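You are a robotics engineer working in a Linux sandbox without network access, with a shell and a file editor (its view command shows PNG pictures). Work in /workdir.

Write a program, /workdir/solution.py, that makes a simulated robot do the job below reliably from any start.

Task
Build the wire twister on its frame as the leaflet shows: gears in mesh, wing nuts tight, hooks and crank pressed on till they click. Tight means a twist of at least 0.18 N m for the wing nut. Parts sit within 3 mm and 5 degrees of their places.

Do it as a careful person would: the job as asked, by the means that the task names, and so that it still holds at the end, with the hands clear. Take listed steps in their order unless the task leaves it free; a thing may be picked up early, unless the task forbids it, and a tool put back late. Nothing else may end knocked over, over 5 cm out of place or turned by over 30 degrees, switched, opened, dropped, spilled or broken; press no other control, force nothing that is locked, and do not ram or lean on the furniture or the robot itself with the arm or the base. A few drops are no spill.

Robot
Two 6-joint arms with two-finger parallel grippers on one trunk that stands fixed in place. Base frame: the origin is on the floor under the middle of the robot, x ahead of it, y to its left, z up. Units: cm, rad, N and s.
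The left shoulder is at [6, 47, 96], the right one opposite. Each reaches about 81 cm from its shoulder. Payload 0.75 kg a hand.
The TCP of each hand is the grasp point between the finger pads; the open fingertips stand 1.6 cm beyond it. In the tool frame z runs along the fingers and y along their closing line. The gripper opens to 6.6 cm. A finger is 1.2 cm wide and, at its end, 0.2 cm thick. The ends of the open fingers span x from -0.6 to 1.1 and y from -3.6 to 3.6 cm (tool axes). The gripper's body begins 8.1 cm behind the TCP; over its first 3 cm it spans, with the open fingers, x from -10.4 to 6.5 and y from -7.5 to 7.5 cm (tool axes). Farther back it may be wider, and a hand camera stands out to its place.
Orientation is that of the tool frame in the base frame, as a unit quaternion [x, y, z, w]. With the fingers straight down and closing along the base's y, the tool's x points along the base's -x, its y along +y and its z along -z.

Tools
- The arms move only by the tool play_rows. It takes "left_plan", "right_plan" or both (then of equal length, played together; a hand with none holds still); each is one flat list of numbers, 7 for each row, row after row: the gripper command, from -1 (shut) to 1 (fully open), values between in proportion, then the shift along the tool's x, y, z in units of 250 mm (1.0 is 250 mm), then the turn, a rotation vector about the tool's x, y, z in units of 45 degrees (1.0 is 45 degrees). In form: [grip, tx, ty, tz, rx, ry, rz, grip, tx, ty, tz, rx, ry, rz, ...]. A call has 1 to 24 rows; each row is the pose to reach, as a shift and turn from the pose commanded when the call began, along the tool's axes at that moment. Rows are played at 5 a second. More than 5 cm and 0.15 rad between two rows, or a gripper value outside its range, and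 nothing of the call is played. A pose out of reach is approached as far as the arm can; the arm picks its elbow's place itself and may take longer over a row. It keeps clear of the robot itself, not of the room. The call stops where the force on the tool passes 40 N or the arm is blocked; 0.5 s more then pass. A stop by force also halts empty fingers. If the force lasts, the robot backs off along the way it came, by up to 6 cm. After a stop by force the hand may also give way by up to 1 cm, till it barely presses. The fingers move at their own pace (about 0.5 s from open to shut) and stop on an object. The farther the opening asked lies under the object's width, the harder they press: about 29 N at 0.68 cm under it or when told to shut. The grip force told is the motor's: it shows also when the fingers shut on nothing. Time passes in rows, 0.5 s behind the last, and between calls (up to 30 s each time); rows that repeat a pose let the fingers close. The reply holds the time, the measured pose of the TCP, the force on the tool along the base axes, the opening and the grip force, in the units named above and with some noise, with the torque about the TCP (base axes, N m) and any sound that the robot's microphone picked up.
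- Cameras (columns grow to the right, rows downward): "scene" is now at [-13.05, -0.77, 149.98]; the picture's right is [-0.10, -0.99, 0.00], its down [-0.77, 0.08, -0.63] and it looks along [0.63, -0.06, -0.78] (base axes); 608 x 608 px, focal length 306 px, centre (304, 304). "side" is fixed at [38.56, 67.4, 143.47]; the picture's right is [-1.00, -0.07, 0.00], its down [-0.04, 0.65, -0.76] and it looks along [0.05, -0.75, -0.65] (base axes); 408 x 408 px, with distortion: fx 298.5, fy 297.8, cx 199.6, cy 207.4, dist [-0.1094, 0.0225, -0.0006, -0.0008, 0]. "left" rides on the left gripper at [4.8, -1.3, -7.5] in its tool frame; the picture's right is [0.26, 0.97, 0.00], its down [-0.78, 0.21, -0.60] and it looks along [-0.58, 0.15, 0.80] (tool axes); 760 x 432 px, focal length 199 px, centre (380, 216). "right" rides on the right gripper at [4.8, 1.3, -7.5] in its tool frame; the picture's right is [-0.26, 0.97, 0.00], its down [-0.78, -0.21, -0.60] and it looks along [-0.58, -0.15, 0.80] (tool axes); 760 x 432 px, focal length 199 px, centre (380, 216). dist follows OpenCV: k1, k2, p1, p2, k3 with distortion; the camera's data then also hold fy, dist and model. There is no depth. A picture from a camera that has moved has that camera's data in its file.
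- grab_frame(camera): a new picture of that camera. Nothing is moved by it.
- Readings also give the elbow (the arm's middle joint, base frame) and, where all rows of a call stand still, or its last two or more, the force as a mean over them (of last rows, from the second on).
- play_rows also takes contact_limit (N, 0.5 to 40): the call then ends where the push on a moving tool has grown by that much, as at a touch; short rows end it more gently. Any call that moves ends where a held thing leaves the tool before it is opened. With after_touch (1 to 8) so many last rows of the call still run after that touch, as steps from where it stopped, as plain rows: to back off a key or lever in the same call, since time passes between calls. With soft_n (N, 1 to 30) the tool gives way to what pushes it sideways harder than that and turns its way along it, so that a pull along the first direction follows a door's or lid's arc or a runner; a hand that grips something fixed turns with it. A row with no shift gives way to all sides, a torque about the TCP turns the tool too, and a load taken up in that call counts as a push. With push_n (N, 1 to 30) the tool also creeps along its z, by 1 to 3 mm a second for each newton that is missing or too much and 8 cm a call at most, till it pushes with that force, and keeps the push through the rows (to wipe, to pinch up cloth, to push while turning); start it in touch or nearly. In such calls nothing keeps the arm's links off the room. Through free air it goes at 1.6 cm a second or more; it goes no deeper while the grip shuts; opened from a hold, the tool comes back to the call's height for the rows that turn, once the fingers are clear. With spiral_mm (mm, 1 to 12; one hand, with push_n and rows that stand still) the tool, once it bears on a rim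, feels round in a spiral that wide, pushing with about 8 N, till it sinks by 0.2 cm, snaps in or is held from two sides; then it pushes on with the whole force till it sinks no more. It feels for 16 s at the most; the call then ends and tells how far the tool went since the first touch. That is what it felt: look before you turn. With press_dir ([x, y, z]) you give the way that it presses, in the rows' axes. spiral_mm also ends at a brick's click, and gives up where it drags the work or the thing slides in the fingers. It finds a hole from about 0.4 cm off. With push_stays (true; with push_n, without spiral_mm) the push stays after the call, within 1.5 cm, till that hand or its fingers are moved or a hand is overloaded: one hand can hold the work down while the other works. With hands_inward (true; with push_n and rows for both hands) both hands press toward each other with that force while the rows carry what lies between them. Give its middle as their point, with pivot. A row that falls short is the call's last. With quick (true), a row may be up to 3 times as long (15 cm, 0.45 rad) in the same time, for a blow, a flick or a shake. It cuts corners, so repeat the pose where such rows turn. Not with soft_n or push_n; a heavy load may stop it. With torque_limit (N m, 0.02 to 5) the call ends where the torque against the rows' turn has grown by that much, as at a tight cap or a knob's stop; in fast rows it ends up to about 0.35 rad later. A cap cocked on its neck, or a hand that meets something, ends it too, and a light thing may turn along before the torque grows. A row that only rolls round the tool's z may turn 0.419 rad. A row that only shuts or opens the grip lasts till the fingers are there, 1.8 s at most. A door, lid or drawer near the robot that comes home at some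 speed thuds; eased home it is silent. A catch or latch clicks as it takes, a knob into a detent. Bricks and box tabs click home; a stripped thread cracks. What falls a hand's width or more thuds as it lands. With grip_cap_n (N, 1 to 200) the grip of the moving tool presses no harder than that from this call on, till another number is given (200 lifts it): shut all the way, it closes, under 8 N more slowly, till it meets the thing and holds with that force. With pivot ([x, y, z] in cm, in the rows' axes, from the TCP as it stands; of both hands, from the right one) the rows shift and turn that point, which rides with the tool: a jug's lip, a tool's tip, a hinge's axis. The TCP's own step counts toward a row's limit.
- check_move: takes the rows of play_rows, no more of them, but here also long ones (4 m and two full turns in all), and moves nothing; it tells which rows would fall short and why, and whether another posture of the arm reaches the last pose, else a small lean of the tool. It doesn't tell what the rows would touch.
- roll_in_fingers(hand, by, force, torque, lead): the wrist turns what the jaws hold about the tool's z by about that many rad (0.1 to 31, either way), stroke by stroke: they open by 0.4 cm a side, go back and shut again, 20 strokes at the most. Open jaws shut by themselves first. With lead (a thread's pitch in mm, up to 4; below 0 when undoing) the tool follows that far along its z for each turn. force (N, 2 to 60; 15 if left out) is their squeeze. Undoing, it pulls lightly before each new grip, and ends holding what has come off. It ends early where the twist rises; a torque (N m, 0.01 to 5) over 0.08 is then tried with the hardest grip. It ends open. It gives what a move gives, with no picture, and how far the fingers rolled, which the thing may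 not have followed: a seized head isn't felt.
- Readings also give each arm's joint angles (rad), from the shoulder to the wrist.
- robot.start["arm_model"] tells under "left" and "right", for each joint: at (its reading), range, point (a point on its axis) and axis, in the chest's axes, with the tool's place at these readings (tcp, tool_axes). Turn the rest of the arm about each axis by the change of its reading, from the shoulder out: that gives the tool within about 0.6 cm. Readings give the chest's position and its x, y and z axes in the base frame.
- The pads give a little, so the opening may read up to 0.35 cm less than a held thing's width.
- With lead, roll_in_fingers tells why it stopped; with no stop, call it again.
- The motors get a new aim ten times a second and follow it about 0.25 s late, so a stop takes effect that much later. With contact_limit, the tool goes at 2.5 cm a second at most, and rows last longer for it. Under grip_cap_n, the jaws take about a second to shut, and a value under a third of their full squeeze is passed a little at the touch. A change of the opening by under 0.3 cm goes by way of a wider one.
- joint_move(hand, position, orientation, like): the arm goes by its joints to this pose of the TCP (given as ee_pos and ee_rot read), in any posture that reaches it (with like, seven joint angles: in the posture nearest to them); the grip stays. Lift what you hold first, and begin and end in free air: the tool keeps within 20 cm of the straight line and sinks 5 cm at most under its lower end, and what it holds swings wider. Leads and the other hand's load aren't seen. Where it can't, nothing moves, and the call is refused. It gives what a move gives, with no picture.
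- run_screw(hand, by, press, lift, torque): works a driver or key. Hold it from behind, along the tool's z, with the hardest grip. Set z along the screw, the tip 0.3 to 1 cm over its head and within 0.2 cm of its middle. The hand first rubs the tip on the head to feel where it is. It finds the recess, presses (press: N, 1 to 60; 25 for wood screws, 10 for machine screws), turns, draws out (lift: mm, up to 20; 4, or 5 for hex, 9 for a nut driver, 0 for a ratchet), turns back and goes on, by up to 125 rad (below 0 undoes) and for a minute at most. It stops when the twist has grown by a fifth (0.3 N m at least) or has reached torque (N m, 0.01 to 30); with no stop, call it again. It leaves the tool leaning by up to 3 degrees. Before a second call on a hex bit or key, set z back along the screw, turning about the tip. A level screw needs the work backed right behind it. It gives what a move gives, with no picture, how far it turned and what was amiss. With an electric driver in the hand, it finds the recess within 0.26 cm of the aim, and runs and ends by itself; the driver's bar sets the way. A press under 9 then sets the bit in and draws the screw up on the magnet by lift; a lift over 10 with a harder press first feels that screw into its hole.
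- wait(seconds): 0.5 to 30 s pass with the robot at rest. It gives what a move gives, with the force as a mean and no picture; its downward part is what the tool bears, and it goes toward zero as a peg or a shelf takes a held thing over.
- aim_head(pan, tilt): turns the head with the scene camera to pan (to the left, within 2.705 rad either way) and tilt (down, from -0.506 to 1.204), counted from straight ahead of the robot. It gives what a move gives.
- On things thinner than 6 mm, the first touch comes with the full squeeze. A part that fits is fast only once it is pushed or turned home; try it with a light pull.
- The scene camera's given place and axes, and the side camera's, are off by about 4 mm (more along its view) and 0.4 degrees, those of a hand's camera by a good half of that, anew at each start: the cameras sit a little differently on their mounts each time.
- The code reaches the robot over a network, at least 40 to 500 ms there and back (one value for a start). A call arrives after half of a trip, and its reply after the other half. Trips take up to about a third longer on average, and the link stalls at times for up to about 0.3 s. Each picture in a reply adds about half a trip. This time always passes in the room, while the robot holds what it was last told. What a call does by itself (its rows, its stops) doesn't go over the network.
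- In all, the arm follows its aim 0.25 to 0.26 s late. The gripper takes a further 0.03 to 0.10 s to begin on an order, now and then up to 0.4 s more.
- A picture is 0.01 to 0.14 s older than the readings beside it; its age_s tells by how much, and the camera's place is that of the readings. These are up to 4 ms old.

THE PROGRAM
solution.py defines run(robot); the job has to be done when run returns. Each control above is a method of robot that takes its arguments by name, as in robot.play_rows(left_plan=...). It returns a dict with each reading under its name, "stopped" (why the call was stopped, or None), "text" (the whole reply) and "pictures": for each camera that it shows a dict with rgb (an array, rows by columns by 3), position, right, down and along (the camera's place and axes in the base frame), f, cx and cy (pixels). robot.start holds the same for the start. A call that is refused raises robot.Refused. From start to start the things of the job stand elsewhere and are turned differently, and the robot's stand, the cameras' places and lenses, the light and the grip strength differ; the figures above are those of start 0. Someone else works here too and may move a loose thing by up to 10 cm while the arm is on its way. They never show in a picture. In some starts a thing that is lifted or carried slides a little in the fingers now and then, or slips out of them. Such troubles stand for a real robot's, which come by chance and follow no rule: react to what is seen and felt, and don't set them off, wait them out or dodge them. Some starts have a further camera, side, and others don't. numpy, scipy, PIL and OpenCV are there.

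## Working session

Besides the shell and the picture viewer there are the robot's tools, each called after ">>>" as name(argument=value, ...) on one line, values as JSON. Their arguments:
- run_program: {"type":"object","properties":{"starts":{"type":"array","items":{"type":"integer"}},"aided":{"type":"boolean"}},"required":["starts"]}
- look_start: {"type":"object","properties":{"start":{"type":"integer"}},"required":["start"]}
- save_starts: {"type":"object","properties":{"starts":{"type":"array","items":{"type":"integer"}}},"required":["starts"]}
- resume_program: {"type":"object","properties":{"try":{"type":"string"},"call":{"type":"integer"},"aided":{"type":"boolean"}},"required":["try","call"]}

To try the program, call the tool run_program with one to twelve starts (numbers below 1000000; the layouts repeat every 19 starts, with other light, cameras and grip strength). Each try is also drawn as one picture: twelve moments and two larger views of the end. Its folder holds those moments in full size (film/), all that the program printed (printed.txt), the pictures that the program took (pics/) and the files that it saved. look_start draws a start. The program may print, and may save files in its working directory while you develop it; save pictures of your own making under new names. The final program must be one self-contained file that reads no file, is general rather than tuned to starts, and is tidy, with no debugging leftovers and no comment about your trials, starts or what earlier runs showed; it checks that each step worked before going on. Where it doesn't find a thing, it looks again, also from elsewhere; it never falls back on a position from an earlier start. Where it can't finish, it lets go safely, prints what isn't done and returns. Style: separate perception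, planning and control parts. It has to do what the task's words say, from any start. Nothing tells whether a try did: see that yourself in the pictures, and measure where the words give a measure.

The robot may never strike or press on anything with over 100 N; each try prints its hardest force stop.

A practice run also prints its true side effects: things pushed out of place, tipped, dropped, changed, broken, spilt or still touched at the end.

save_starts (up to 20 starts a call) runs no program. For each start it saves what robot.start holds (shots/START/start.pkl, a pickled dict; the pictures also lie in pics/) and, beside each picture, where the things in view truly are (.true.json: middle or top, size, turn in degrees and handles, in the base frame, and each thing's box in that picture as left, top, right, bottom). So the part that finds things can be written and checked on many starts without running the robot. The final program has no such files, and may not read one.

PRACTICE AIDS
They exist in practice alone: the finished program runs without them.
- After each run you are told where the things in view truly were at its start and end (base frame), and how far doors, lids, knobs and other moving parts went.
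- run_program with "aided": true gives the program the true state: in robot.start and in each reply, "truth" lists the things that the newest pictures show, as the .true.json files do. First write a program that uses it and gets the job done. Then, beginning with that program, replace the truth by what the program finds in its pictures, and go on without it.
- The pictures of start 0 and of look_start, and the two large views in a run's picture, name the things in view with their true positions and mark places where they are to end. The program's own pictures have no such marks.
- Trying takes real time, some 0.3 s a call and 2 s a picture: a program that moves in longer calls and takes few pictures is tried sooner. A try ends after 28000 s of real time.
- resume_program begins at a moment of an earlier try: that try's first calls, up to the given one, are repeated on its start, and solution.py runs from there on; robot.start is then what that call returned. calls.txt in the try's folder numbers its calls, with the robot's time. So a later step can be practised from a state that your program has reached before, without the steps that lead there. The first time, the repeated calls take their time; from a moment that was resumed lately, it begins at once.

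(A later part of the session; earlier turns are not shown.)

```bash
cd /workdir && cat src/i_job.py; cat dev.py; cat res.sh lg.sh
```

```text
# ======================================================================================
# The job
# ======================================================================================

class Job:
    # Azimuth off the arm's bearing, tilt and roll (degrees) and distance of the looks at the frame.
    FRAME_LOOKS = ((0, 30, 0, 22), (0, 20, 40, 20), (0, 12, 0, 19), (0, 20, -40, 20),
                   (-28, 38, 0, 18), (0, 40, 0, 16), (28, 38, 0, 18))

    def __init__(self, robot):
        self.robot = robot
        self.arms = {side: Arm(robot, side) for side in SHOULDERS}
        self.models = [arm.model for arm in self.arms.values()]
        self.bench = Bench()

    # ---- getting to know the bench ----

    def park(self, arm):
        table = self.bench.table
        spot = np.array([32, 42 * np.sign(SHOULDERS[arm.side][1]), table + 26])
        if np.linalg.norm(arm.tool[:3, 3] - spot) > 3:
            if arm.tool[2, 3] < table + 17:
                arm.move(raised(arm.tool, table + 18 - arm.tool[2, 3]))
            arm.jump(pose(spot, hand_rotation(bearing(arm.side, spot), 0)))

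    def use(self, side):
        for arm in self.arms.values():
            if arm.side != side:
                self.park(arm)
        return self.arms.get(side)

    def scene_view(self, pan=0.0):
        self.use(None)
        self.robot.aim_head(pan=pan, tilt=0.85)
        picture = self.robot.grab_frame(camera="scene")["pictures"]["scene"]
        return View(picture, camera_pose(picture))

    def find_frame(self):
        for pan in (0.0, -0.3, 0.3):
            finds = search(FRAME, self.scene_view(pan), self.bench.table + BOARD_HEIGHT, radius=200, tries=4)
            if finds and finds[0].score > 0.55:
                return finds[0].place
        raise Setback("the frame was not found")

    def calibrate(self):
        calibration = Calibration(self.models, self.find_frame())
        middle = apply(calibration.frame, (0, -1, 0))
        for side in self.arms:
            arm, used = self.use(side), 0
            for azimuth, tilt, roll, distance in self.FRAME_LOOKS:
                rotation = hand_rotation(bearing(side, middle) + azimuth * DEG, tilt * DEG) @ about_z(roll * DEG)
                arm.travel(viewing_pose(arm.model, middle, rotation, distance), self.bench.table + 11)
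                shot = arm.shoot()
                if not used:
                    calibration.fit_fingers(shot)
                used += calibration.add(shot)
            if used < 5:
                raise Setback(f"the {side} camera did not see the frame well enough")
        agreement = calibration.finish()
        note("calibrated", agreement, calibration.frame[:3, 3], yaw_of(calibration.frame) / DEG)
        self.bench.frame = calibration.frame
        self.bench.table = calibration.frame[2, 3] - BOARD_HEIGHT

    def survey(self):
        """Looks over the bench from above till every part has been seen."""
        bench, views = self.bench, []
        kinds = [kind for kind in KINDS if bench.wanted(kind)]
        for offset in (0, 10, -10):
            for side, y in (("right", -29 + offset), ("left", 19 + offset)):
                arm = self.use(side)
                arm.grip = 0
                for x, tilt in ((38, 0), (48, 7), (57, 20), (66, 33)):
                    arm.travel(pose((x, y, bench.table + 20), hand_rotation(0, tilt * DEG)), bench.table + 19)
                    views.append(arm.shoot().view())
            bench.loose = take_stock(views, bench, kinds)
            note("stock", [(p.kind.shape.name[:6], *p.place[:2, 3].round(1), round(p.score, 2)) for p in bench.loose])
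            if all(len(bench.stock(kind)) == bench.wanted(kind) for kind in kinds):
                return

    def track_frame(self, view, reach=1.2):
        find = sight_frame(self.bench.shape(), view, self.bench.frame, reach)
        note("frame", find.score, difference(find.place, self.bench.frame), draw=(self.bench.shape(), view, find.place))
        if find.score > 0.3:
            self.bench.frame = find.place

    # ---- taking a part and putting it in ----

    def grip(self, transfer):
        """Closes the fingers on the part; returns its pose in the tool's axes."""
        part, kind, arm = transfer.part, transfer.part.kind, self.use(transfer.side)
        shape, planned_yaw = kind.shape, yaw_of(part.place)
        spread = [0.3, 0.3, 0.1, 0.002, 0.002, 0.1 if shape.period else 1e-4]
        note("PLAN", shape.name, transfer.side, np.array([transfer.tilt, transfer.pick_azimuth, transfer.place_azimuth]) / DEG, transfer.cost)

        def grasp():
            turned = wrap(yaw_of(part.place) - planned_yaw, shape.period) if shape.period else 0
            return grasp_pose(kind, part.place[:3, 3], transfer.pick_azimuth + turned, transfer.tilt)

        arm.grip = kind.width + SPARE_OPENING
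        middle = raised(part.place, kind.tips)[:3, 3]
        arm.travel(viewing_pose(arm.model, middle, grasp()[:3, :3], 17), self.bench.safe_height())
        views = [arm.shoot().view()]
        find = locate(shape, views[0], part.place, 1.0, np.arange(-9, 10, 3) * DEG if shape.period else (0,))
        note("look", find.score, difference(find.place, part.place), draw=(shape, views[0], find.place))
        if find.score < 0.5:
            raise Setback(f"the {shape.name} is gone")
        part.place = find.place
        hover = min(kind.height, 2.6 + kind.tips) - kind.tips + 0.9
        arm.move(raised(grasp(), hover + 1), raised(grasp(), hover))
        views.append(arm.shoot().view())
        part.place = fit_place(shape, views, locate(shape, views[1], part.place, 0.4).place, spread)
        note("hover", [rate(shape, view, part.place, 0.5) for view in views], difference(part.place, find.place), part.place[:3, 3],
             draw=(shape, views[1], part.place))
        if rate(shape, views[1], part.place, 0.5) < 0.4:
            raise Setback(f"the {shape.name} is gone")
        arm.settle(raised(grasp(), hover - 0.5), 0.15, 0.4, 2)
        if not arm.settle(grasp(), 0.15, 0.18, 12):
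            raise Setback(f"the hand does not get round the {shape.name}")
        miss = arm.miss(grasp())
        arm.set_grip(0)
        held = inverse(arm.tool) @ part.place
        note("closed", miss, arm.opening, arm.miss(grasp()), held[:3, 3])
        if abs(arm.opening - kind.width + 0.1) > 0.35:
            raise Setback(f"the fingers missed the {shape.name}")
        held[1, 3] = 0
        return held

    def pick(self, transfer):
        held, arm = self.grip(transfer), self.arms[transfer.side]
        self.bench.loose.remove(transfer.part)
        arm.move(raised(arm.tool, 2.2), step=0.8)
        return held

    def check_held(self, arm, kind, held):
        """Returns the held part's pose in the tool's axes, and the view that shows it."""
        if abs(arm.opening - kind.width + 0.1) > 0.5:
            raise Setback(f"the {kind.shape.name} has slipped out of the fingers")
        shot = arm.shoot()
        shot.opening = max(shot.opening, kind.width)
        view, tool = shot.view(), shot.tool()
        shape = kind.shape
        spread = [0.1, 0.1, 0.03, 0.002, 0.002, 0.03 if shape.period else 1e-4]
        near = fit_place(shape, [view], tool @ held, spread, (1.5, 1.5))
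        _, far = best_place(shape, view, tool @ held, square_grid(0.5, 0.06, [tool[:3, 0]]), blur=0.8)
        far = fit_place(shape, [view], far, spread, (2, 1.5, 1.5))
        scores = [edge_score(shape, view, place) for place in (tool @ held, near, far)]
        place = far if scores[2] > scores[1] + 0.15 else between(tool @ held, near, 0.5)
        note("held", arm.opening, scores, (inverse(tool) @ near)[:3, 3] - held[:3, 3], (inverse(tool) @ far)[:3, 3] - held[:3, 3],
             difference(place, tool @ held), draw=(shape, view, place))
        return inverse(tool) @ place, view

    def carry(self, transfer, held, goal, keyed, height):
        """Brings the held part to this height over the goal; returns the goal as the part is turned."""
        kind, arm = transfer.part.kind, self.arms[transfer.side]
        wanted = yaw_of(grasp_pose(kind, goal[:3, 3], transfer.place_azimuth, transfer.tilt) @ held)
        goal = pose(goal[:3, 3], about_z(wanted + (wrap(yaw_of(goal) - wanted, kind.shape.period) if keyed else 0)))
        arm.travel(raised(goal @ inverse(held), height), self.bench.safe_height())
        return goal

    def enter(self, arm, seat, depth, twist=0.0, pivot=None):
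        """Lowers the held part into the mouth of its place; returns whether it has found its way in."""
        arm.settle(raised(seat, depth + 0.4), 0.08, 0.25, 5)
        note("mouth miss", arm.miss(raised(seat, depth + 0.4)))
        arm.lower(raised(seat, depth - 0.25), 1.0)
        note("lowered", arm.miss(raised(seat, depth)), arm.force)
        for radius in (0.1, 0.2):
            if arm.height_over(seat) > depth - 0.22:
                arm.wiggle(raised(seat, arm.height_over(seat) - 0.15), radius, 1.5, twist, pivot)
                note("rubbed", arm.miss(raised(seat, depth)), arm.force)
        return arm.height_over(seat) <= depth - 0.22

    def slide_in(self, arm, seat, depth, twist, pivot):
        """Lowers the held part into or onto its place; returns whether it got there."""
        if not self.enter(arm, seat, depth, twist / 3, pivot):
            return False
        arm.lower(seat, 1.5)
        note("pressed", arm.miss(seat), arm.force)
        for radius in (0.05, 0.12):
            if arm.height_over(seat) > 0.2:
                arm.wiggle(raised(seat, arm.height_over(seat) - 0.2), radius, 2.5, twist, pivot)
                arm.lower(seat, 2)
                note("wiggled", arm.miss(seat), arm.force)
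        return arm.height_over(seat) < 0.45

    def snap_on(self, arm, seat, depth):
        """Presses the held part on till it clicks; returns whether it did."""
        arm.clicked = False
        if self.enter(arm, seat, depth):
            for force in (3, 6, 10, 15, 20):
                if arm.clicked or not arm.lower(seat, force):
                    break
                note("pressed", force, arm.miss(seat), arm.force, arm.opening)
        return arm.clicked

    def start_thread(self, arm, seat, axis):
        arm.settle(raised(seat, NUTS.depth + 0.45), 0.06, 0.25, 8)
        arm.lower(raised(seat, NUTS.depth - 0.25), 1.5)
        note("on stud", arm.miss(seat))
        resting = raised(seat, arm.height_over(seat) - 0.1)
        path = [arm.model.joints_for(spun(resting, axis, -angle)) for angle in NUTS.swing * eased(10)]
        arm.trace(path, [-2 * UP] * len(path))
        note("swung", arm.miss(spun(seat, axis, -NUTS.swing)))

    def let_go(self, arm, kind):
        arm.relax()
        arm.set_grip(kind.width + SPARE_OPENING)
        arm.move(raised(arm.tool, max(3.0, kind.height - kind.tips + 1)), step=1.2)

    def free_spots(self, side):
        """Bare spots of the table between the arms, the most open first."""
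        bench, arm, middle = self.bench, self.use(side), np.array([40.0, -2, self.bench.table])
        arm.grip = 0
        spots = middle + square_grid(10, 1.0)
        bare = np.zeros(len(spots))
        for y in (4, -4):
            arm.travel(viewing_pose(arm.model, middle + (0, y, 0), hand_rotation(bearing(side, middle), 10 * DEG), 26), bench.safe_height())
            bare = np.maximum(bare, bare_table(arm.shoot().view(), spots, 3.0))
        pillars = np.vstack([bench.pillars(), np.r_[apply(bench.frame, (0, -1.5, 0))[:2], 12, 0]])
        room = (np.linalg.norm(spots[:, None, :2] - pillars[:, :2], axis=2) - pillars[:, 2]).min(1)
        return distinct([Find(free, pose(spot)) for spot, free, share in zip(spots, room, bare)
                         if share > 0.95 and free > 3], 3.5)

    def hand_over(self, kind, goal, side):
        """Has the other arm set a part of this kind down where this arm can take it to the goal."""
        bench, arm = self.bench, next(arm for arm in self.arms.values() if arm.side != side)
        keyed, options = kind.sideways is not None, []
        for spot, turned in itertools.product(self.free_spots(arm.side), (0, 30 * DEG, -30 * DEG) if keyed else (0,)):
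            stop = spot.place @ pose(rotation=about_z(bearing(side, spot.place[:3, 3]) + turned - kind.facing))
            second = bench.plan([self.arms[side].model], [Part(kind, stop)], goal, False, kind.swing)
            first = second and bench.plan([arm.model], bench.stock(kind), stop, keyed)
            if first:
                options.append((first.cost + second.cost - 0.1 * min(spot.score, 6), first, stop))
            if len(options) == 8:
                break
        if not options:
            raise Setback(f"there is no way to pass a {kind.shape.name} to the {side} hand")
        _, transfer, stop = min(options, key=lambda option: option[0])
        note("relay at", stop[:3, 3], [option[0] for option in options])
        held = self.pick(transfer)
        stop = self.carry(transfer, held, stop, keyed, 1.2)
        arm.lower(stop @ inverse(self.check_held(arm, kind, held)[0]), 1.0)
        bench.loose.append(Part(kind, stop))
        self.let_go(arm, kind)

    def fetch(self, kind, goal, keyed):
        """A plan to bring a part to the goal, after passing one from arm to arm if that is easier."""
        bench = self.bench
        if len(bench.stock(kind)) < bench.wanted(kind):
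            self.survey()
        transfer = bench.plan(self.models, bench.stock(kind), goal, keyed, kind.swing)
        side = nearer_side(goal)
        if transfer is None or (transfer.tilt > (20 if kind is NUTS else 40) * DEG and transfer.side != side):
            self.hand_over(kind, goal, side)
            transfer = bench.plan(self.models, bench.stock(kind), goal, keyed, kind.swing)
        if transfer is None:
            raise Setback(f"no hand can bring a {kind.shape.name} to its place")
        return transfer

    def install(self, slot):
        bench, kind = self.bench, slot.kind
        meshes = kind in (SMALL_GEARS, CRANK_GEARS)
        keyed = meshes or kind is COVERS
        transfer = self.fetch(kind, bench.frame @ bench.seat(slot), keyed)
        arm, held = self.arms[transfer.side], self.pick(transfer)
        seat = inverse(bench.frame) @ self.carry(transfer, held, bench.frame @ bench.seat(slot), keyed, kind.depth + 1.2)
        twist = kind.shape.period / 3 if meshes else 2 * DEG * keyed
        for _ in range(3):
            held, view = self.check_held(arm, kind, held)
            self.track_frame(view)
            goal = bench.frame @ seat
            if kind is NUTS:
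                self.start_thread(arm, goal @ inverse(held), goal[:3, 3])
                seat = raised(seat, NUTS.depth - 0.07) @ pose(rotation=about_z(-NUTS.swing))
                break
            if (self.snap_on(arm, goal @ inverse(held), kind.depth) if kind in (HOOKS, CRANKS) else
                    self.slide_in(arm, goal @ inverse(held), kind.depth, twist, goal[:3, 3])):
                break
            arm.relax()
            arm.move(raised(goal @ inverse(held), kind.depth + 1.0), step=0.8)
        else:
            raise Setback(f"the {slot.name} does not go in")
        self.let_go(arm, kind)
        view = arm.shoot().view()
        self.track_frame(view)
        find = locate(kind.shape, view, bench.frame @ seat, 0.3)
        note("placed", find.score, difference(find.place, bench.frame @ seat), draw=(kind.shape, view, find.place))
        if find.score < 0.35:
            raise Setback(f"the {slot.name} did not stay in its place")
        bench.built[slot] = Part(kind, pose(seat[:3, 3], (inverse(bench.frame) @ find.place)[:3, :3]))
        if meshes:
            large = bench.fitted(LARGE_GEARS)
            find = locate(LARGE_GEAR, view, bench.frame @ large.place, 0.1, np.arange(-9, 10, 2) * DEG)
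            note("large", find.score, difference(find.place, bench.frame @ large.place), draw=(LARGE_GEAR, view, find.place))
            large.place = pose(large.place[:3, 3], (inverse(bench.frame) @ find.place)[:3, :3])

    # ---- the wing nuts ----

    def draw_frame(self, goal):
        """Slides the frame over the table to this place, by the knob of its cover."""
        bench, cover = self.bench, self.bench.fitted(COVERS).place
        transfer = bench.plan(self.models, [Part(COVERS, bench.frame @ cover)], goal @ cover, True)
        if transfer is None:
            raise Setback("no hand can move the frame")
        arm, held = self.arms[transfer.side], self.grip(transfer)
        start = arm.tool @ held
        arm.drag(shifted(start, ((goal @ cover)[:3, 3] - start[:3, 3]) * (1, 1, 0)) @ inverse(held))
        bench.frame = shifted(bench.frame, ((arm.tool @ held) - bench.frame @ cover)[:3, 3] * (1, 1, 0))
        self.let_go(arm, COVERS)
        self.track_frame(arm.shoot().view(), 1.5)
        note("frame off its goal", difference(bench.frame, goal))
        if spacing(bench.frame, goal) > 2:
            raise Setback("the frame did not slide to its place")

    def turn_nut(self, arm, slot, strokes, limit):
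        """Turns a wing nut with the fingers as a fork; returns whether its twist grew to the limit."""
        nut = self.bench.built[slot]
        place = self.bench.frame @ nut.place
        azimuth, tilt = bearing(arm.side, place[:3, 3]), fork_tilt(arm.model, place[:3, 3], 24 * DEG)
        if tilt is None:
            raise Setback(f"the {slot.name} is out of reach")

        def fork(roll):
            return fork_pose((self.bench.frame @ nut.place)[:3, 3], azimuth, tilt, roll)

        def sweep(start, end, step, **options):
            rolls = start + (end - start) * eased(int(abs(end - start) / step) + 1)
            return arm.trace([arm.model.joints_for(fork(roll)) for roll in rolls], **options)[0]

        arm.grip, stopped = 5.2, None
        roll = wrap(azimuth - yaw_of(place) + 45 * DEG, np.pi) - 45 * DEG
        arm.travel(raised(fork(roll), 2.5), fork(roll)[2, 3] + 2.5)
        for stroke in range(strokes):
            if not arm.settle(fork(roll), 0.15, 0.3, 6):
                note("unsettled", arm.miss(fork(roll)))
                break
            arm.set_grip(2.4)
            if strokes == 1:
                sweep(roll, roll + FORK_PLAY / 2, 0.13)
                sweep(roll + FORK_PLAY / 2, roll + FORK_PLAY + 30 * DEG, 0.05, torque_limit=limit)
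            else:
                sweep(roll, np.pi / 2 + FORK_PLAY / 2, 0.12, torque_limit=limit)
            stopped, reached = arm.reply["stopped"], turn_vector(fork(0)[:3, :3].T @ arm.tool[:3, :3])[2]
            if stopped or stroke % 4 == 0 or strokes == 1: note("stroke", stroke, roll / DEG, reached / DEG, arm.miss(fork(reached)), stopped, arm.reply[arm.side + "_moment"][2], brief(arm, bool(stopped)))
            turned = max(reached - roll - FORK_PLAY, 0)
            nut.place = raised(nut.place, -THREAD_PITCH * turned / (2 * np.pi)) @ pose(rotation=about_z(-turned))
            nut.place[2, 3] = max(slot.height, nut.place[2, 3])
            arm.set_grip(5.2)
            if stopped or stroke == strokes - 1:
                break
            roll = reached - FORK_PLAY - np.pi
            sweep(reached, roll, 0.14)
        arm.move(raised(arm.tool, 3.5))
        return "torque" in str(stopped)

    def sight_nut(self, arm, slot):
        """Takes the wing nut's height and turn from a picture."""
        bench, nut, view = self.bench, self.bench.built[slot], arm.shoot().view()
        self.track_frame(view)
        start = bench.frame @ pose((*slot.spot, slot.height), nut.place[:3, :3])
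        _, place = best_place(NUT, view, start, np.outer(np.arange(-0.1, 0.9, 0.05), UP), np.arange(-90, 90, 5) * DEG)
        place = fit_place(NUT, [view], place, [0.03, 0.03, 0.2, 0.002, 0.002, 0.1], (2, 1.5))
        note("nut", edge_score(NUT, view, place), difference(place, start), draw=(NUT, view, place))
        if edge_score(NUT, view, place) < 0.25:
            raise Setback(f"the {slot.name} is not on its stud")
        place = inverse(bench.frame) @ place
        nut.place = pose((*slot.spot, max(place[2, 3], slot.height)), about_z(yaw_of(place)))

    def tighten(self, slot):
        """Runs the started wing nut down till it meets the cover, and then draws it tight."""
        nut = self.bench.built[slot]
        arm, seated = self.use(nearer_side(self.bench.frame @ nut.place)), False
        for _ in range(6):
            firm = self.turn_nut(arm, slot, 1, TIGHT) if seated else self.turn_nut(arm, slot, 16, TIGHT / 2)
            self.sight_nut(arm, slot)
            low = nut.place[2, 3] < slot.height + 0.2
            if firm and low and seated:
                return
            seated = low and (firm or seated)
        raise Setback(f"the {slot.name} does not get tight")

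    def fasten(self, slot):
        bench, home = self.bench, self.bench.frame
        for shift in range(0, 25):
            goal = shifted(home, (0, shift, 0))
            if any(fork_tilt(model, (goal @ bench.seat(slot))[:3, 3], 15 * DEG) is not None for model in self.models):
                break
        note("shift", shift)
        if shift:
            self.attempt(self.draw_frame, shifted(goal, (0, 1, 0)))
        self.attempt(self.install, slot)
        self.attempt(self.tighten, slot)
        if shift:
            self.attempt(self.draw_frame, home)

    # ---- the whole ----

    def recover(self):
        """Frees the hands and looks at the whole bench anew."""
        for arm in self.arms.values():
            if arm.tool[2, 3] < self.bench.table + 15:
                arm.set_grip(arm.opening + SPARE_OPENING)
                arm.move(raised(arm.tool, 6))
        self.survey()

    def attempt(self, step, *arguments):
        for _ in range(3):
            try:
                return step(*arguments)
            except Setback as setback:
                note("SETBACK", setback)
                self.recover()
        raise Setback("gave up")

    def steps(self):
        yield self.calibrate,
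        yield self.survey,
        for slot in SLOTS:
            yield (self.fasten, slot) if slot.kind is NUTS else (self.attempt, self.install, slot)

    def build(self):
        for step, *arguments in self.steps():
            step(*arguments)


def run(robot):
    Job(robot).build()


# ---------------- development hooks (not part of the final program) ----------------
import pickle as _pk, traceback as _tb, time as _time
np.set_printoptions(precision=2, suppress=True, linewidth=220)
_LOG = open("log.txt", "w"); _N = [0, 0]; _JOB = []; _SHOTS = []; _MOVES = []; _TRUTH = []; _ALL = []; RESUME = None; STOP = 99
def _fmt(a):
    if isinstance(a, np.ndarray) and a.shape == (6,): return "[%.1f %.1f %.1f mm %.1f %.1f %.1f deg]" % (*(a[:3] * 10), *(a[3:] / DEG))
    if isinstance(a, (float, np.floating)): return "%.2f" % a
    if isinstance(a, (list, tuple)): return "(" + " ".join(map(_fmt, a)) + ")"
    return str(a)
def note(*a, draw=None):
    tag = ""
    if draw is not None:
        shape, view, place = draw; _N[1] += 1; tag = " #%d" % _N[1]
        uv, _ = view.normals(*seen_contour(shape, inverse(view.camera) @ place))
        h = int(np.clip(np.abs(uv - np.median(uv, 0)).max() + 16, 40, 160)); c = np.clip(np.median(uv, 0), 0, view.image.shape[1::-1]).round().astype(int); o = c - h; s = 240 / (2 * h)
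        im = cv2.copyMakeBorder(np.clip(view.image, 0, 255).astype("u1")[..., ::-1], 200, 200, 200, 200, 0)[o[1] + 200:o[1] + 200 + 2 * h, o[0] + 200:o[0] + 200 + 2 * h]
        im = cv2.resize((255 * (im / 255.) ** .8).astype("u1"), (240, 240), interpolation=cv2.INTER_CUBIC)
        for p, ok in zip(uv, view.shows(uv)):
            x, y = ((p - o) * s).astype(int)
            if 0 <= x < 240 and 0 <= y < 240: im[y:y + 2, x:x + 1] = (255, 0, 255) if ok else (255, 255, 0)
        im = im[::-1, ::-1].copy(); cv2.putText(im, "%d %s" % (_N[1], a[0]), (2, 12), 0, .42, (0, 255, 255), 1); cv2.imwrite("d%03d.png" % _N[1], im)
        _SHOTS.append(dict(n=_N[1], tag=a[0], shape=shape.name, place=place, camera=view.camera, call=getattr(view, "call", None), side=getattr(view, "side", None), opening=getattr(view, "opening", None)))
        near = [t for t in _TRUTH if "centre" in t and np.linalg.norm(np.array(t["centre"][:2]) - place[:2, 3]) < 2 and shape.name.split()[-1] in t["name"]]
        if near: t = near[0]; tag += " T(%.1f %.1f %.1f mm yaw %.0f tilt %s)" % (*(10 * (np.r_[t["centre"][:2], t["foot_top_z"][0]] - place[:3, 3])), wrap(t["yaw"] * DEG - yaw_of(place), shape.period or 1e-6) / DEG, t["tilt"])
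    _LOG.write("c%d " % _N[0] + " ".join(map(_fmt, a)) + tag + "\n"); _LOG.flush()
class _Counted:
    def __init__(s, r): s._r = r; s.start = r.start; s.Refused = r.Refused
    def __getattr__(s, k):
        f = getattr(s._r, k)
        def g(**kw):
            _N[0] += 1; r = f(**kw)
            extra = [l for l in r.get("text", "").split("\n") if l and not l.startswith(("left_", "right_", "chest", "head", "time", "truth", "stops so far")) and "joints allow" not in l and k != "grab_frame"]
            if r.get("truth"):
                _TRUTH[:] = r["truth"]; _ALL.append((_N[0], r["truth"]))
            if extra: note("  TEXT", k, " | ".join(extra)[:400])
            if "pictures" in r and k == "grab_frame":
                for p in r["pictures"].values(): p["call"] = _N[0]
            return r
        return g
_view = Shot.view
def _shot_view(s):
    v = _view(s); v.call, v.side, v.opening = s.picture.get("call"), s.model.side, s.opening; return v
Shot.view = _shot_view
_trace = Arm.trace
def _tr(s, path, pushes=None, dwell=2, **k):
    q0 = solve_joints(s.side, s.read); r = _trace(s, path, pushes, dwell, **k)
    _MOVES.append(dict(call=_N[0], side=s.side, q0=q0, target=path[-1], n=len(path), q=solve_joints(s.side, s.read), heading=r[1], push=None if pushes is None else pushes[-1], lag=s.extra_lag.copy(), aim=solve_joints(s.side, s.aim), F=s.force, t=s.reply["time"]))
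    return r
Arm.trace = _tr
_init = Job.__init__
def _jinit(s, robot): _JOB.append(s); _init(s, robot)
Job.__init__ = _jinit
import io as _io
_CONST = {id(v): k for k, v in list(globals().items()) if isinstance(v, (Kind, Shape))}; _CONST.update({id(v): 'SLOTS[%d]' % i for i, v in enumerate(SLOTS)})
_CLS = {k: v for k, v in list(globals().items()) if isinstance(v, type) and v.__module__ == Job.__module__}
class _P(_pk.Pickler):
    def persistent_id(s, o):
        if isinstance(o, _Counted): return "robot"
        if isinstance(o, type) and _CLS.get(o.__name__) is o: return o.__name__
        return _CONST.get(id(o))
def _save(job, index):
    for a in job.arms.values(): a.reply = {k: v for k, v in a.reply.items() if k != "pictures"}
    with open("ck%02d.pkl" % index, "wb") as f: _P(f).dump((_N[0], index, job.__dict__))
    note("CHECKPOINT", index)
def _load(robot, blob):
    class U(_pk.Unpickler):
        def persistent_load(s, k): return robot if k == "robot" else eval(k)
    return U(_io.BytesIO(blob)).load()
def _resumed(robot):
    import base64, zlib
    _N[0], index, state = _load(robot, zlib.decompress(base64.b64decode(RESUME)))
    job = Job.__new__(Job); job.__dict__.update(state); _JOB.append(job)
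    return job, index + 1
def _run(robot):
    job, first = _resumed(robot) if RESUME else (Job(robot), 0)
    for index, (step, *arguments) in enumerate(job.steps()):
        if first <= index <= STOP:
            step(*arguments); _save(job, index)
def run(robot):
    try:
        (globals().get("experiment") or _run)(_Counted(robot))
    except Exception:
        note(_tb.format_exc()); print(_tb.format_exc()[-300:])
    finally:
        j = _JOB[0]
        _pk.dump(dict(truth=_ALL, shots=_SHOTS, moves=_MOVES, frame=j.bench.frame, models={k: (a.model.errors, a.model.mounts) for k, a in j.arms.items()}), open("dev.pkl", "wb"))

def brief(arm, look=True):
    if not look: return ""
    arm.shoot(); near = arm.tool[:2, 3]
    return " ".join("%s %s %s z%s" % (n, t["centre"][:2], t["yaw"], t["foot_top_z"][0]) for n, r in (("nut", 4), ("cover", 14)) for t in _TRUTH if n in t["name"] and np.linalg.norm(np.array(t["centre"][:2]) - near) < r)
#!/bin/bash
# ./res.sh RUN INDEX [STOP] [extra files]: builds solution.py to resume after checkpoint INDEX of RUN; prints the call number
cd /workdir; run=$1; i=$(printf %02d $2); stop=${3:-99}; shift; shift; shift
python3 -c "
import base64,zlib
print('RESUME = %r; STOP = $stop'%base64.b64encode(zlib.compress(open('runs/$run/ck$i.pkl','rb').read())).decode())" > /tmp/resume_blob.py
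./build.sh dev.py /tmp/resume_blob.py "$@"; grep "CHECKPOINT $((10#$i))\$" runs/$run/log.txt
#!/bin/bash
# ./lg.sh RUN [from-call] [to-call]: compact log
awk -v a=${2:-0} -v b=${3:-99999} '{n=substr($1,2)+0; if ($1 !~ /^c[0-9]+$/ || (n>=a && n<=b)) print}' /workdir/runs/$1/log.txt | grep -v "stock" | sed 's/ -\?0\.[0-3] -\?0\.[0-3] -\?0\.[0-3] deg//g; s/ mm\]/]/g; s/ mm yaw -\?0 tilt 0//; s/  */ /g; s/-0\.0\b/0/g; s/\b0\./\./g' | cut -c1-220
```

```bash
cd /workdir && ls runs && ./lg.sh 031_start22 | head -150 | cut -c1-200
```

```text
002_start1
003_start0
004_start0
005_start0
005_start16
005_start2
005_start9
006_start0
006_start2
006_start7
007_start0
007_start2
008_start2
009_start0
010_start0
011_start0
011_start11
011_start13
011_start3
011_start4
011_start8
012_start0
012_start3
013_start0
013_start3
014_start0
015_start0
016_start0
016_start4
017_start0
017_start4
018_start0
019_start0
020_start0
021_start0
022_start0
023_start0
024_start0
025_start0
026_start0
027_start0
028_start0
029_start0
030_start0
031_start20
031_start21
031_start22
031_start23
031_start24
031_start25
031_start26
031_start27
031_start28
031_start29
031_start30
031_start31
032_start0
c35 calibrated .80 [56.72 -2.88 76.72] 1.31
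c35 CHECKPOINT 0
c71 CHECKPOINT 1
c72 PLAN bush right [18. 61.88 37.68] .25
c74 look .80 [-1.7 2.1 .0] #1 T(-.2 -4.3 -1.1)
c76 hover (.81 .96) [.1 -.2 .7] [35.03 7.82 74.78] #2 T(-.3 -4.2 -1.8)
c79 closed [.4 .2 -.4] 1.84 [.3 .3 -.4] [ .78 -.01 2.83]
c82 held 1.84 (.58 .70 .70) [-.05 -.01 .01] [-.04 -.01 -.01] [.2 .1 .0] #3 T(-3.9 -6.6 .5)
c82 frame .84 [.1 -.2 0] #4
c83 mouth miss [.3 .4 .6]
c84 lowered [-.2 .5 1.3] [-4.83 -3.43 6.83]
c85 rubbed [0 .2 4.9] [20.17 14.42 -3.78]
c86 pressed [-.5 -.4 -.4] [-3.27 -2.89 2.62]
c90 frame .87 [-.3 .1 0] #5
c90 placed 1.12 [-.2 0 0] #6 T(-3.0 -6.6 -1.1)
c90 CHECKPOINT 2
c90 PLAN bush right [30. 63.36 37.7 ] .75
c92 look .91 [-.6 3.7 .0] #7 T(-1.0 -6.0 -1.2)
c94 hover (.91 .94) [-.3 -1.1 .9] [35.77 12.79 74.81] #8 T(-.7 -4.9 -2.1)
c97 closed [.7 .1 -.4] 1.86 [.4 .3 -.5] [ 1.11 -.02 2.78]
c100 held 1.86 (.47 .67 .67) [-.07 -.02 .02] [-.06 -.02 -. ] [.3 .1 .1] #9 T(-4.3 -7.2 -.3)
c100 frame .86 [.5 -.5 0] #10
c101 mouth miss [.0 -.1 -.9]
c102 lowered [-.1 -.1 1.7 mm .0 .4 .0 deg] [-1.29 -1.05 5.45]
c103 rubbed [.3 .7 6.1] [21.82 15.14 -5.49]
c104 pressed [-.3 -.1 -.7] [-13.43 -10.18 6.81]
c108 frame .82 [0 -.4 0] #11
c108 placed 1.06 [-.2 .0 0] #12 T(-2.8 -6.9 -1.1)
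c108 CHECKPOINT 3
c110 PLAN bush left [ 39. 6.12 -44.55] 1.24
c113 look .83 [-4.2 -2.8 0] #13 T(3.0 -.8 -1.1)
c115 hover (.82 .90) [2.1 .3 -1.1] [36.41 17.31 74.6 ] #14 T(.9 -1.1 0)
c119 closed [-.2 .4 .3] 1.83 [.7 -.4 .4] [ 1.26 -.05 2.63]
c123 held 1.83 (.42 .54 .60) [ .09 -.07 -.04] [ .11 .01 -.03] [-.6 .1 -.1] #15 T(-2.8 -5.1 -.9)
c123 frame .67 [-.4 .8 0] #16
c126 mouth miss [.1 -.5 .3]
c127 lowered [-.5 1.2 1.3 mm .4 .1 .0 deg] [-2.89 3.38 3.24]
c128 rubbed [.5 -.1 4.6] [ 17.26 -18.18 -6.63]
c129 pressed [-.4 .5 -1.5] [-11.65 12.01 6.32]
c133 frame .72 [-.1 .2 .0] #17
c133 placed .97 [.1 .0 0] #18 T(-2.2 -6.4 -1.1)
c133 CHECKPOINT 4
c133 PLAN bush left [ 36. -88.22 -47.89] 1.06
c136 look .83 [-.4 2.1 0] #19 T(.7 -5.6 -1.1)
c138 hover (.81 .91) [.0 -2.3 -1.0] [37.13 22.43 74.61] #20 T(.7 -3.3 -.1)
c141 closed [.3 -.2 -.2] 1.84 [.2 .0 -.3] [1.3 .01 2.67]
c145 held 1.84 (.65 .69 .69) [-.04 -. .03] [-.03 -.01 -.01] [.1 -.2 0] #21 T(-2.8 -5.5 -1.2)
c145 frame .65 [-.6 -.1 0] #22
c146 mouth miss [.1 -.2 1.8]
c147 lowered [-.9 .6 1.2] [.19 .35 2.85]
c148 rubbed [.5 -1.0 6.5] [ 16.67 -18.79 -6.92]
c149 pressed [-.1 -.4 -.8] [-5.9 7.42 5.59]
c153 frame .71 [-.2 -.1 0] #23
c153 placed .91 [.0 .4 0] #24 T(-1.9 -5.5 -1.1)
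c153 CHECKPOINT 5
c153 PLAN bush left [ 27. 18.54 -42.07] .76
c156 look .91 [-1.8 -1.6 0] #25 T(2.5 -2.1 -1.1)
c158 hover (.93 .93) [.6 .5 -.4] [37.82 27.36 74.67] #26 T(1.8 -2.6 -.7)
c162 closed [-.6 .4 -.6] 1.86 [.3 .4 -.3] [1.01 .03 2.78]
c166 held 1.86 (.35 .77 .77) [ .12 .01 -.04] [ .11 .02 -.01] [-.4 .5 -.1] #27 T(-2.0 -6.2 -1.9)
c166 frame .69 [1.2 .1 0] #28
c167 mouth miss [.4 .1 -1.8]
c168 lowered [-.2 .4 3.3] [-13.55 12.49 2.43]
c169 pressed [-.7 .9 -.6] [-3.86 2.93 5.07]
c173 frame .77 [.1 -.2 0] #29
c173 placed 1.07 [.1 -.1 0] #30 T(-1.6 -6.5 -1.1)
c173 CHECKPOINT 6
c175 PLAN large gear right [27. 22.92 40.99] .56
c177 look 1.13 [1.2 .5 0] #31 T(-5.7 -6.6 -1.1 mm yaw -2 tilt 0)
c179 hover (1.13 1.17) [.2 -.1 -.2] [ 62.69 -23.05 74.69] #32 T(-5.9 -6.5 -.9 mm yaw -2 tilt 0)
c182 closed [-.2 -.1 .1] 1.06 [.1 -.1 .4] [ 1.64 -.02 3.9 ]
c185 held 1.06 (.46 .53 .53) [ .02 -.02 -.02] [ .02 -.02 -. ] [0 -.2 .1] #33 T(-3.8 -6.5 -2.8 mm yaw -1 tilt 0)
c185 frame .52 [.2 .1 .0] #34
c186 mouth miss [.7 -.1 1.3]
c187 lowered [-.2 .4 3.8] [1.99 1.88 3.55]
c188 pressed [-.5 .0 -1.1] [-1.01 -1.59 7.6 ]
c192 frame .60 [.1 -.3 .0] #35
c192 placed 1.01 [1.0 .2 .0] #36 T(-3.9 -7.0 -1.2 mm yaw -1 tilt 0)
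c192 CHECKPOINT 7
c192 PLAN small gear right [36. 66.47 57.66] 1.32
c195 look 1.00 [-1.4 1.4 0 mm .0 0 .5 deg] #37 T(-6.1 -5.3 -1.1 mm yaw -2 tilt 0)
c197 hover (.96 1.06) [.8 .7 -.6] [ 52.59 -33. 74.65] #38 T(-6.9 -6.0 -.5 mm yaw -2 tilt 0)
c201 closed [.8 .4 1.2] 1.04 [.3 .2 .7] [ 2.25 -.02 4.02]
c204 held 1.04 (.35 .36 .34) [-.07 -.03 .04] [-.08 -.03 .05] [.3 .3 .1] #39 T(-2.2 -7.0 -2.7 mm yaw -2 tilt 0)
c204 frame .62 [.6 .5 .0] #40
c207 mouth miss [-.6 -.4 -1.4]
c208 lowered [.8 .9 5.5] [2.51 2.25 2.9 ]
c209 pressed [-.9 -.9 -1.4] [-5.54 -4.98 4.82]
c213 frame .51 [.1 -.3 .0] #41
c213 placed .96 [1.4 2.3 .0 mm .0 0 -1.6 deg] #42 T(-3.9 -8.0 -1.2 mm yaw -1 tilt 0)
c213 large 1.06 [.9 .3 .0] #43 T(-4.4 -7.3 -1.2 mm yaw -1 tilt 0)
c213 CHECKPOINT 8
c213 PLAN small gear right [33. 58.48 38.17] 1.07
c215 look 1.06 [-.6 2.3 0 mm .0 0 .4 deg] #44 T(-4.9 -6.5 -1.1 mm yaw -1 tilt 0)
c217 hover (1.04 1.08) [.6 .4 -.5] [ 52.85 -21.31 74.67] #45 T(-5.5 -6.9 -.7 mm yaw -1 tilt 0)
c220 closed [.5 .3 -.3] 1.04 [-.2 .3 -.7] [2.18 .04 4.22]
c223 held 1.04 (.41 .38 .39) [-.06 -.02 .03] [-.06 -.02 .03] [.3 .1 .0] #46 T(-4.2 -7.2 -2.0 mm yaw -2 tilt 0)
c223 frame .67 [-.7 -.7 0] #47
c225 mouth miss [.2 -.3 .4]
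c226 lowered [-.3 -.2 2.8] [3.08 2.55 3.75]
c227 pressed [-.8 -.6 -.6 mm -.2 .4 -.1 deg] [-4.11 -2.93 4.21]
c231 frame .46 [-.2 .0 0] #48
c231 placed 1.00 [1.1 .5 .0] #49 T(-4.1 -7.3 -1.2 mm yaw -1 tilt 0)
c231 large 1.11 [.4 .8 .0] #50 T(-3.1 -7.1 -1.2 mm yaw -1 tilt 0)
c231 CHECKPOINT 9
c231 PLAN small gear right [15. 31.33 34.27] .24
c233 look 1.23 [-.5 .8 0] #51 T(-5.6 -6.5 -1.1 mm yaw -1 tilt 0)
c235 hover (1.23 1.28) [.4 .2 -.7] [ 56.11 -27.34 74.64] #52 T(-6.1 -6.6 -.4 mm yaw -1 tilt 0)
c238 closed [1.4 0 -.1] 1.03 [1.2 .1 -.3] [ 1.07 -.08 4.53]
c241 held 1.03 (.47 .50 .50) [-.04 -.03 .01] [-.05 -.04 .01] [.3 .0 .0] #53 T(-3.7 -5.9 -1.4 mm yaw -2 tilt 0)
c241 frame .68 [-.4 1.2 0] #54
c242 mouth miss [.4 .6 -.5]
c243 lowered [.3 .5 4.6] [-2.05 -1.46 2.87]
c244 pressed [-.2 -.3 -.6] [1.14 1.13 7.42]
c248 frame .60 [0 -.3 0] #55
c248 placed 1.30 [.9 .6 0] #56 T(-3.7 -5.8 -1.1 mm yaw -1 tilt 0)
c248 large .61 [1.0 .1 .0] #57 T(-3.2 -7.4 -1.1 mm yaw -1 tilt 0)
c248 CHECKPOINT 10
c248 PLAN crank gear right [21. 4.93 50.03] .35
c250 look .98 [-2.1 0 0] #58 T(-6.7 -6.9 -1.1 mm yaw -2 tilt 0)
c252 hover (.99 1.07) [.7 -.1 -.8] [ 62.44 -31.92 74.63] #59 T(-7.4 -6.8 -.3 mm yaw -1 tilt 0)
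c255 closed [.1 0 1.1] 1.26 [.4 -.2 1.0] [ 1.44 -.03 4.32]
c258 held 1.26 (.49 .50 .51) [ . -.02 . ] [ . -.03 .02] [.1 -.1 0 mm .0 .0 -.5 deg] #60 T(-3.9 -7.4 -1.9 mm yaw -1 tilt 0)
c258 frame .54 [-.1 -.2 0] #61
c259 mouth miss [-.4 -.5 -.3]
c260 lowered [.1 .1 3.7] [2.56 1.75 3.32]
c261 pressed [-.6 -.3 -.6] [4.52 2.74 8.31]
c265 frame .54 [-.1 -.2 0] #62
c265 placed 1.08 [.6 .6 .0 mm .0 .0 -1.4 deg] #63 T(-3.7 -6.9 -1.1 mm yaw -1 tilt 0)
c265 large .84 [.7 1.0 .0] #64 T(-2.7 -7.9 -1.2 mm yaw -1 tilt 0)
c265 CHECKPOINT 11
c267 PLAN sleeve left [ 39. -.55 -48.95] 1.99
c269 look .96 [3.1 .9 .0] #65 T(-2.3 -10.3 -1.2)
c271 hover (.95 .65) [-2.6 -.3 1.3] [69.97 23.1 74.25] #66 T(.3 -10.0 -2.5)
c275 closed [.2 .8 -1.1] 1.65 [.1 .3 -1.4] [1.27 .03 2.52]
c278 held 1.65 (.76 .78 .78) [ . .02 -.01] [ . .02 -.01] [.1 .1 .0] #67 T(-1.2 -6.5 -.9)
c278 frame .56 [.4 0 .0] #68
c279 mouth miss [-.7 .0 -2.2]
c280 lowered [.1 .4 4.5] [-4. 2.79 2.15]
c281 pressed [-.8 .4 .5] [ 3.5 -2.82 5.01]
c285 frame .44 [.1 -.3 .0] #69
c285 placed .39 [.8 -.7 .0] #70 T(-2.3 -6.1 -1.2)
c285 CHECKPOINT 12
c289 relay at [36. . 74.12] (-.59 -.59 -.59 -.59 -.59 -.53 -.53 -.59)
c289 PLAN sleeve left [ . -31.07 -57.45] .00
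c291 look 1.04 [.5 .1 .0] #71 T(.8 -4.7 -1.2)
c293 hover (1.04 1.04) [.1 .0 -.4] [46.63 22.57 74.07] #72 T(.7 -4.7 -.7)
c297 closed [-.2 .1 -.2] 1.65 [.2 .7 -.3] [.34 .08 2.5 ]
c300 held 1.65 (.65 .66 .66) [-.02 .01 -. ] [-.02 .01 -. ] [.1 -.1 .0] #73 T(-1.2 -1.7 .4)
c306 PLAN sleeve right [ 3. 57.45 37.74] .01
```

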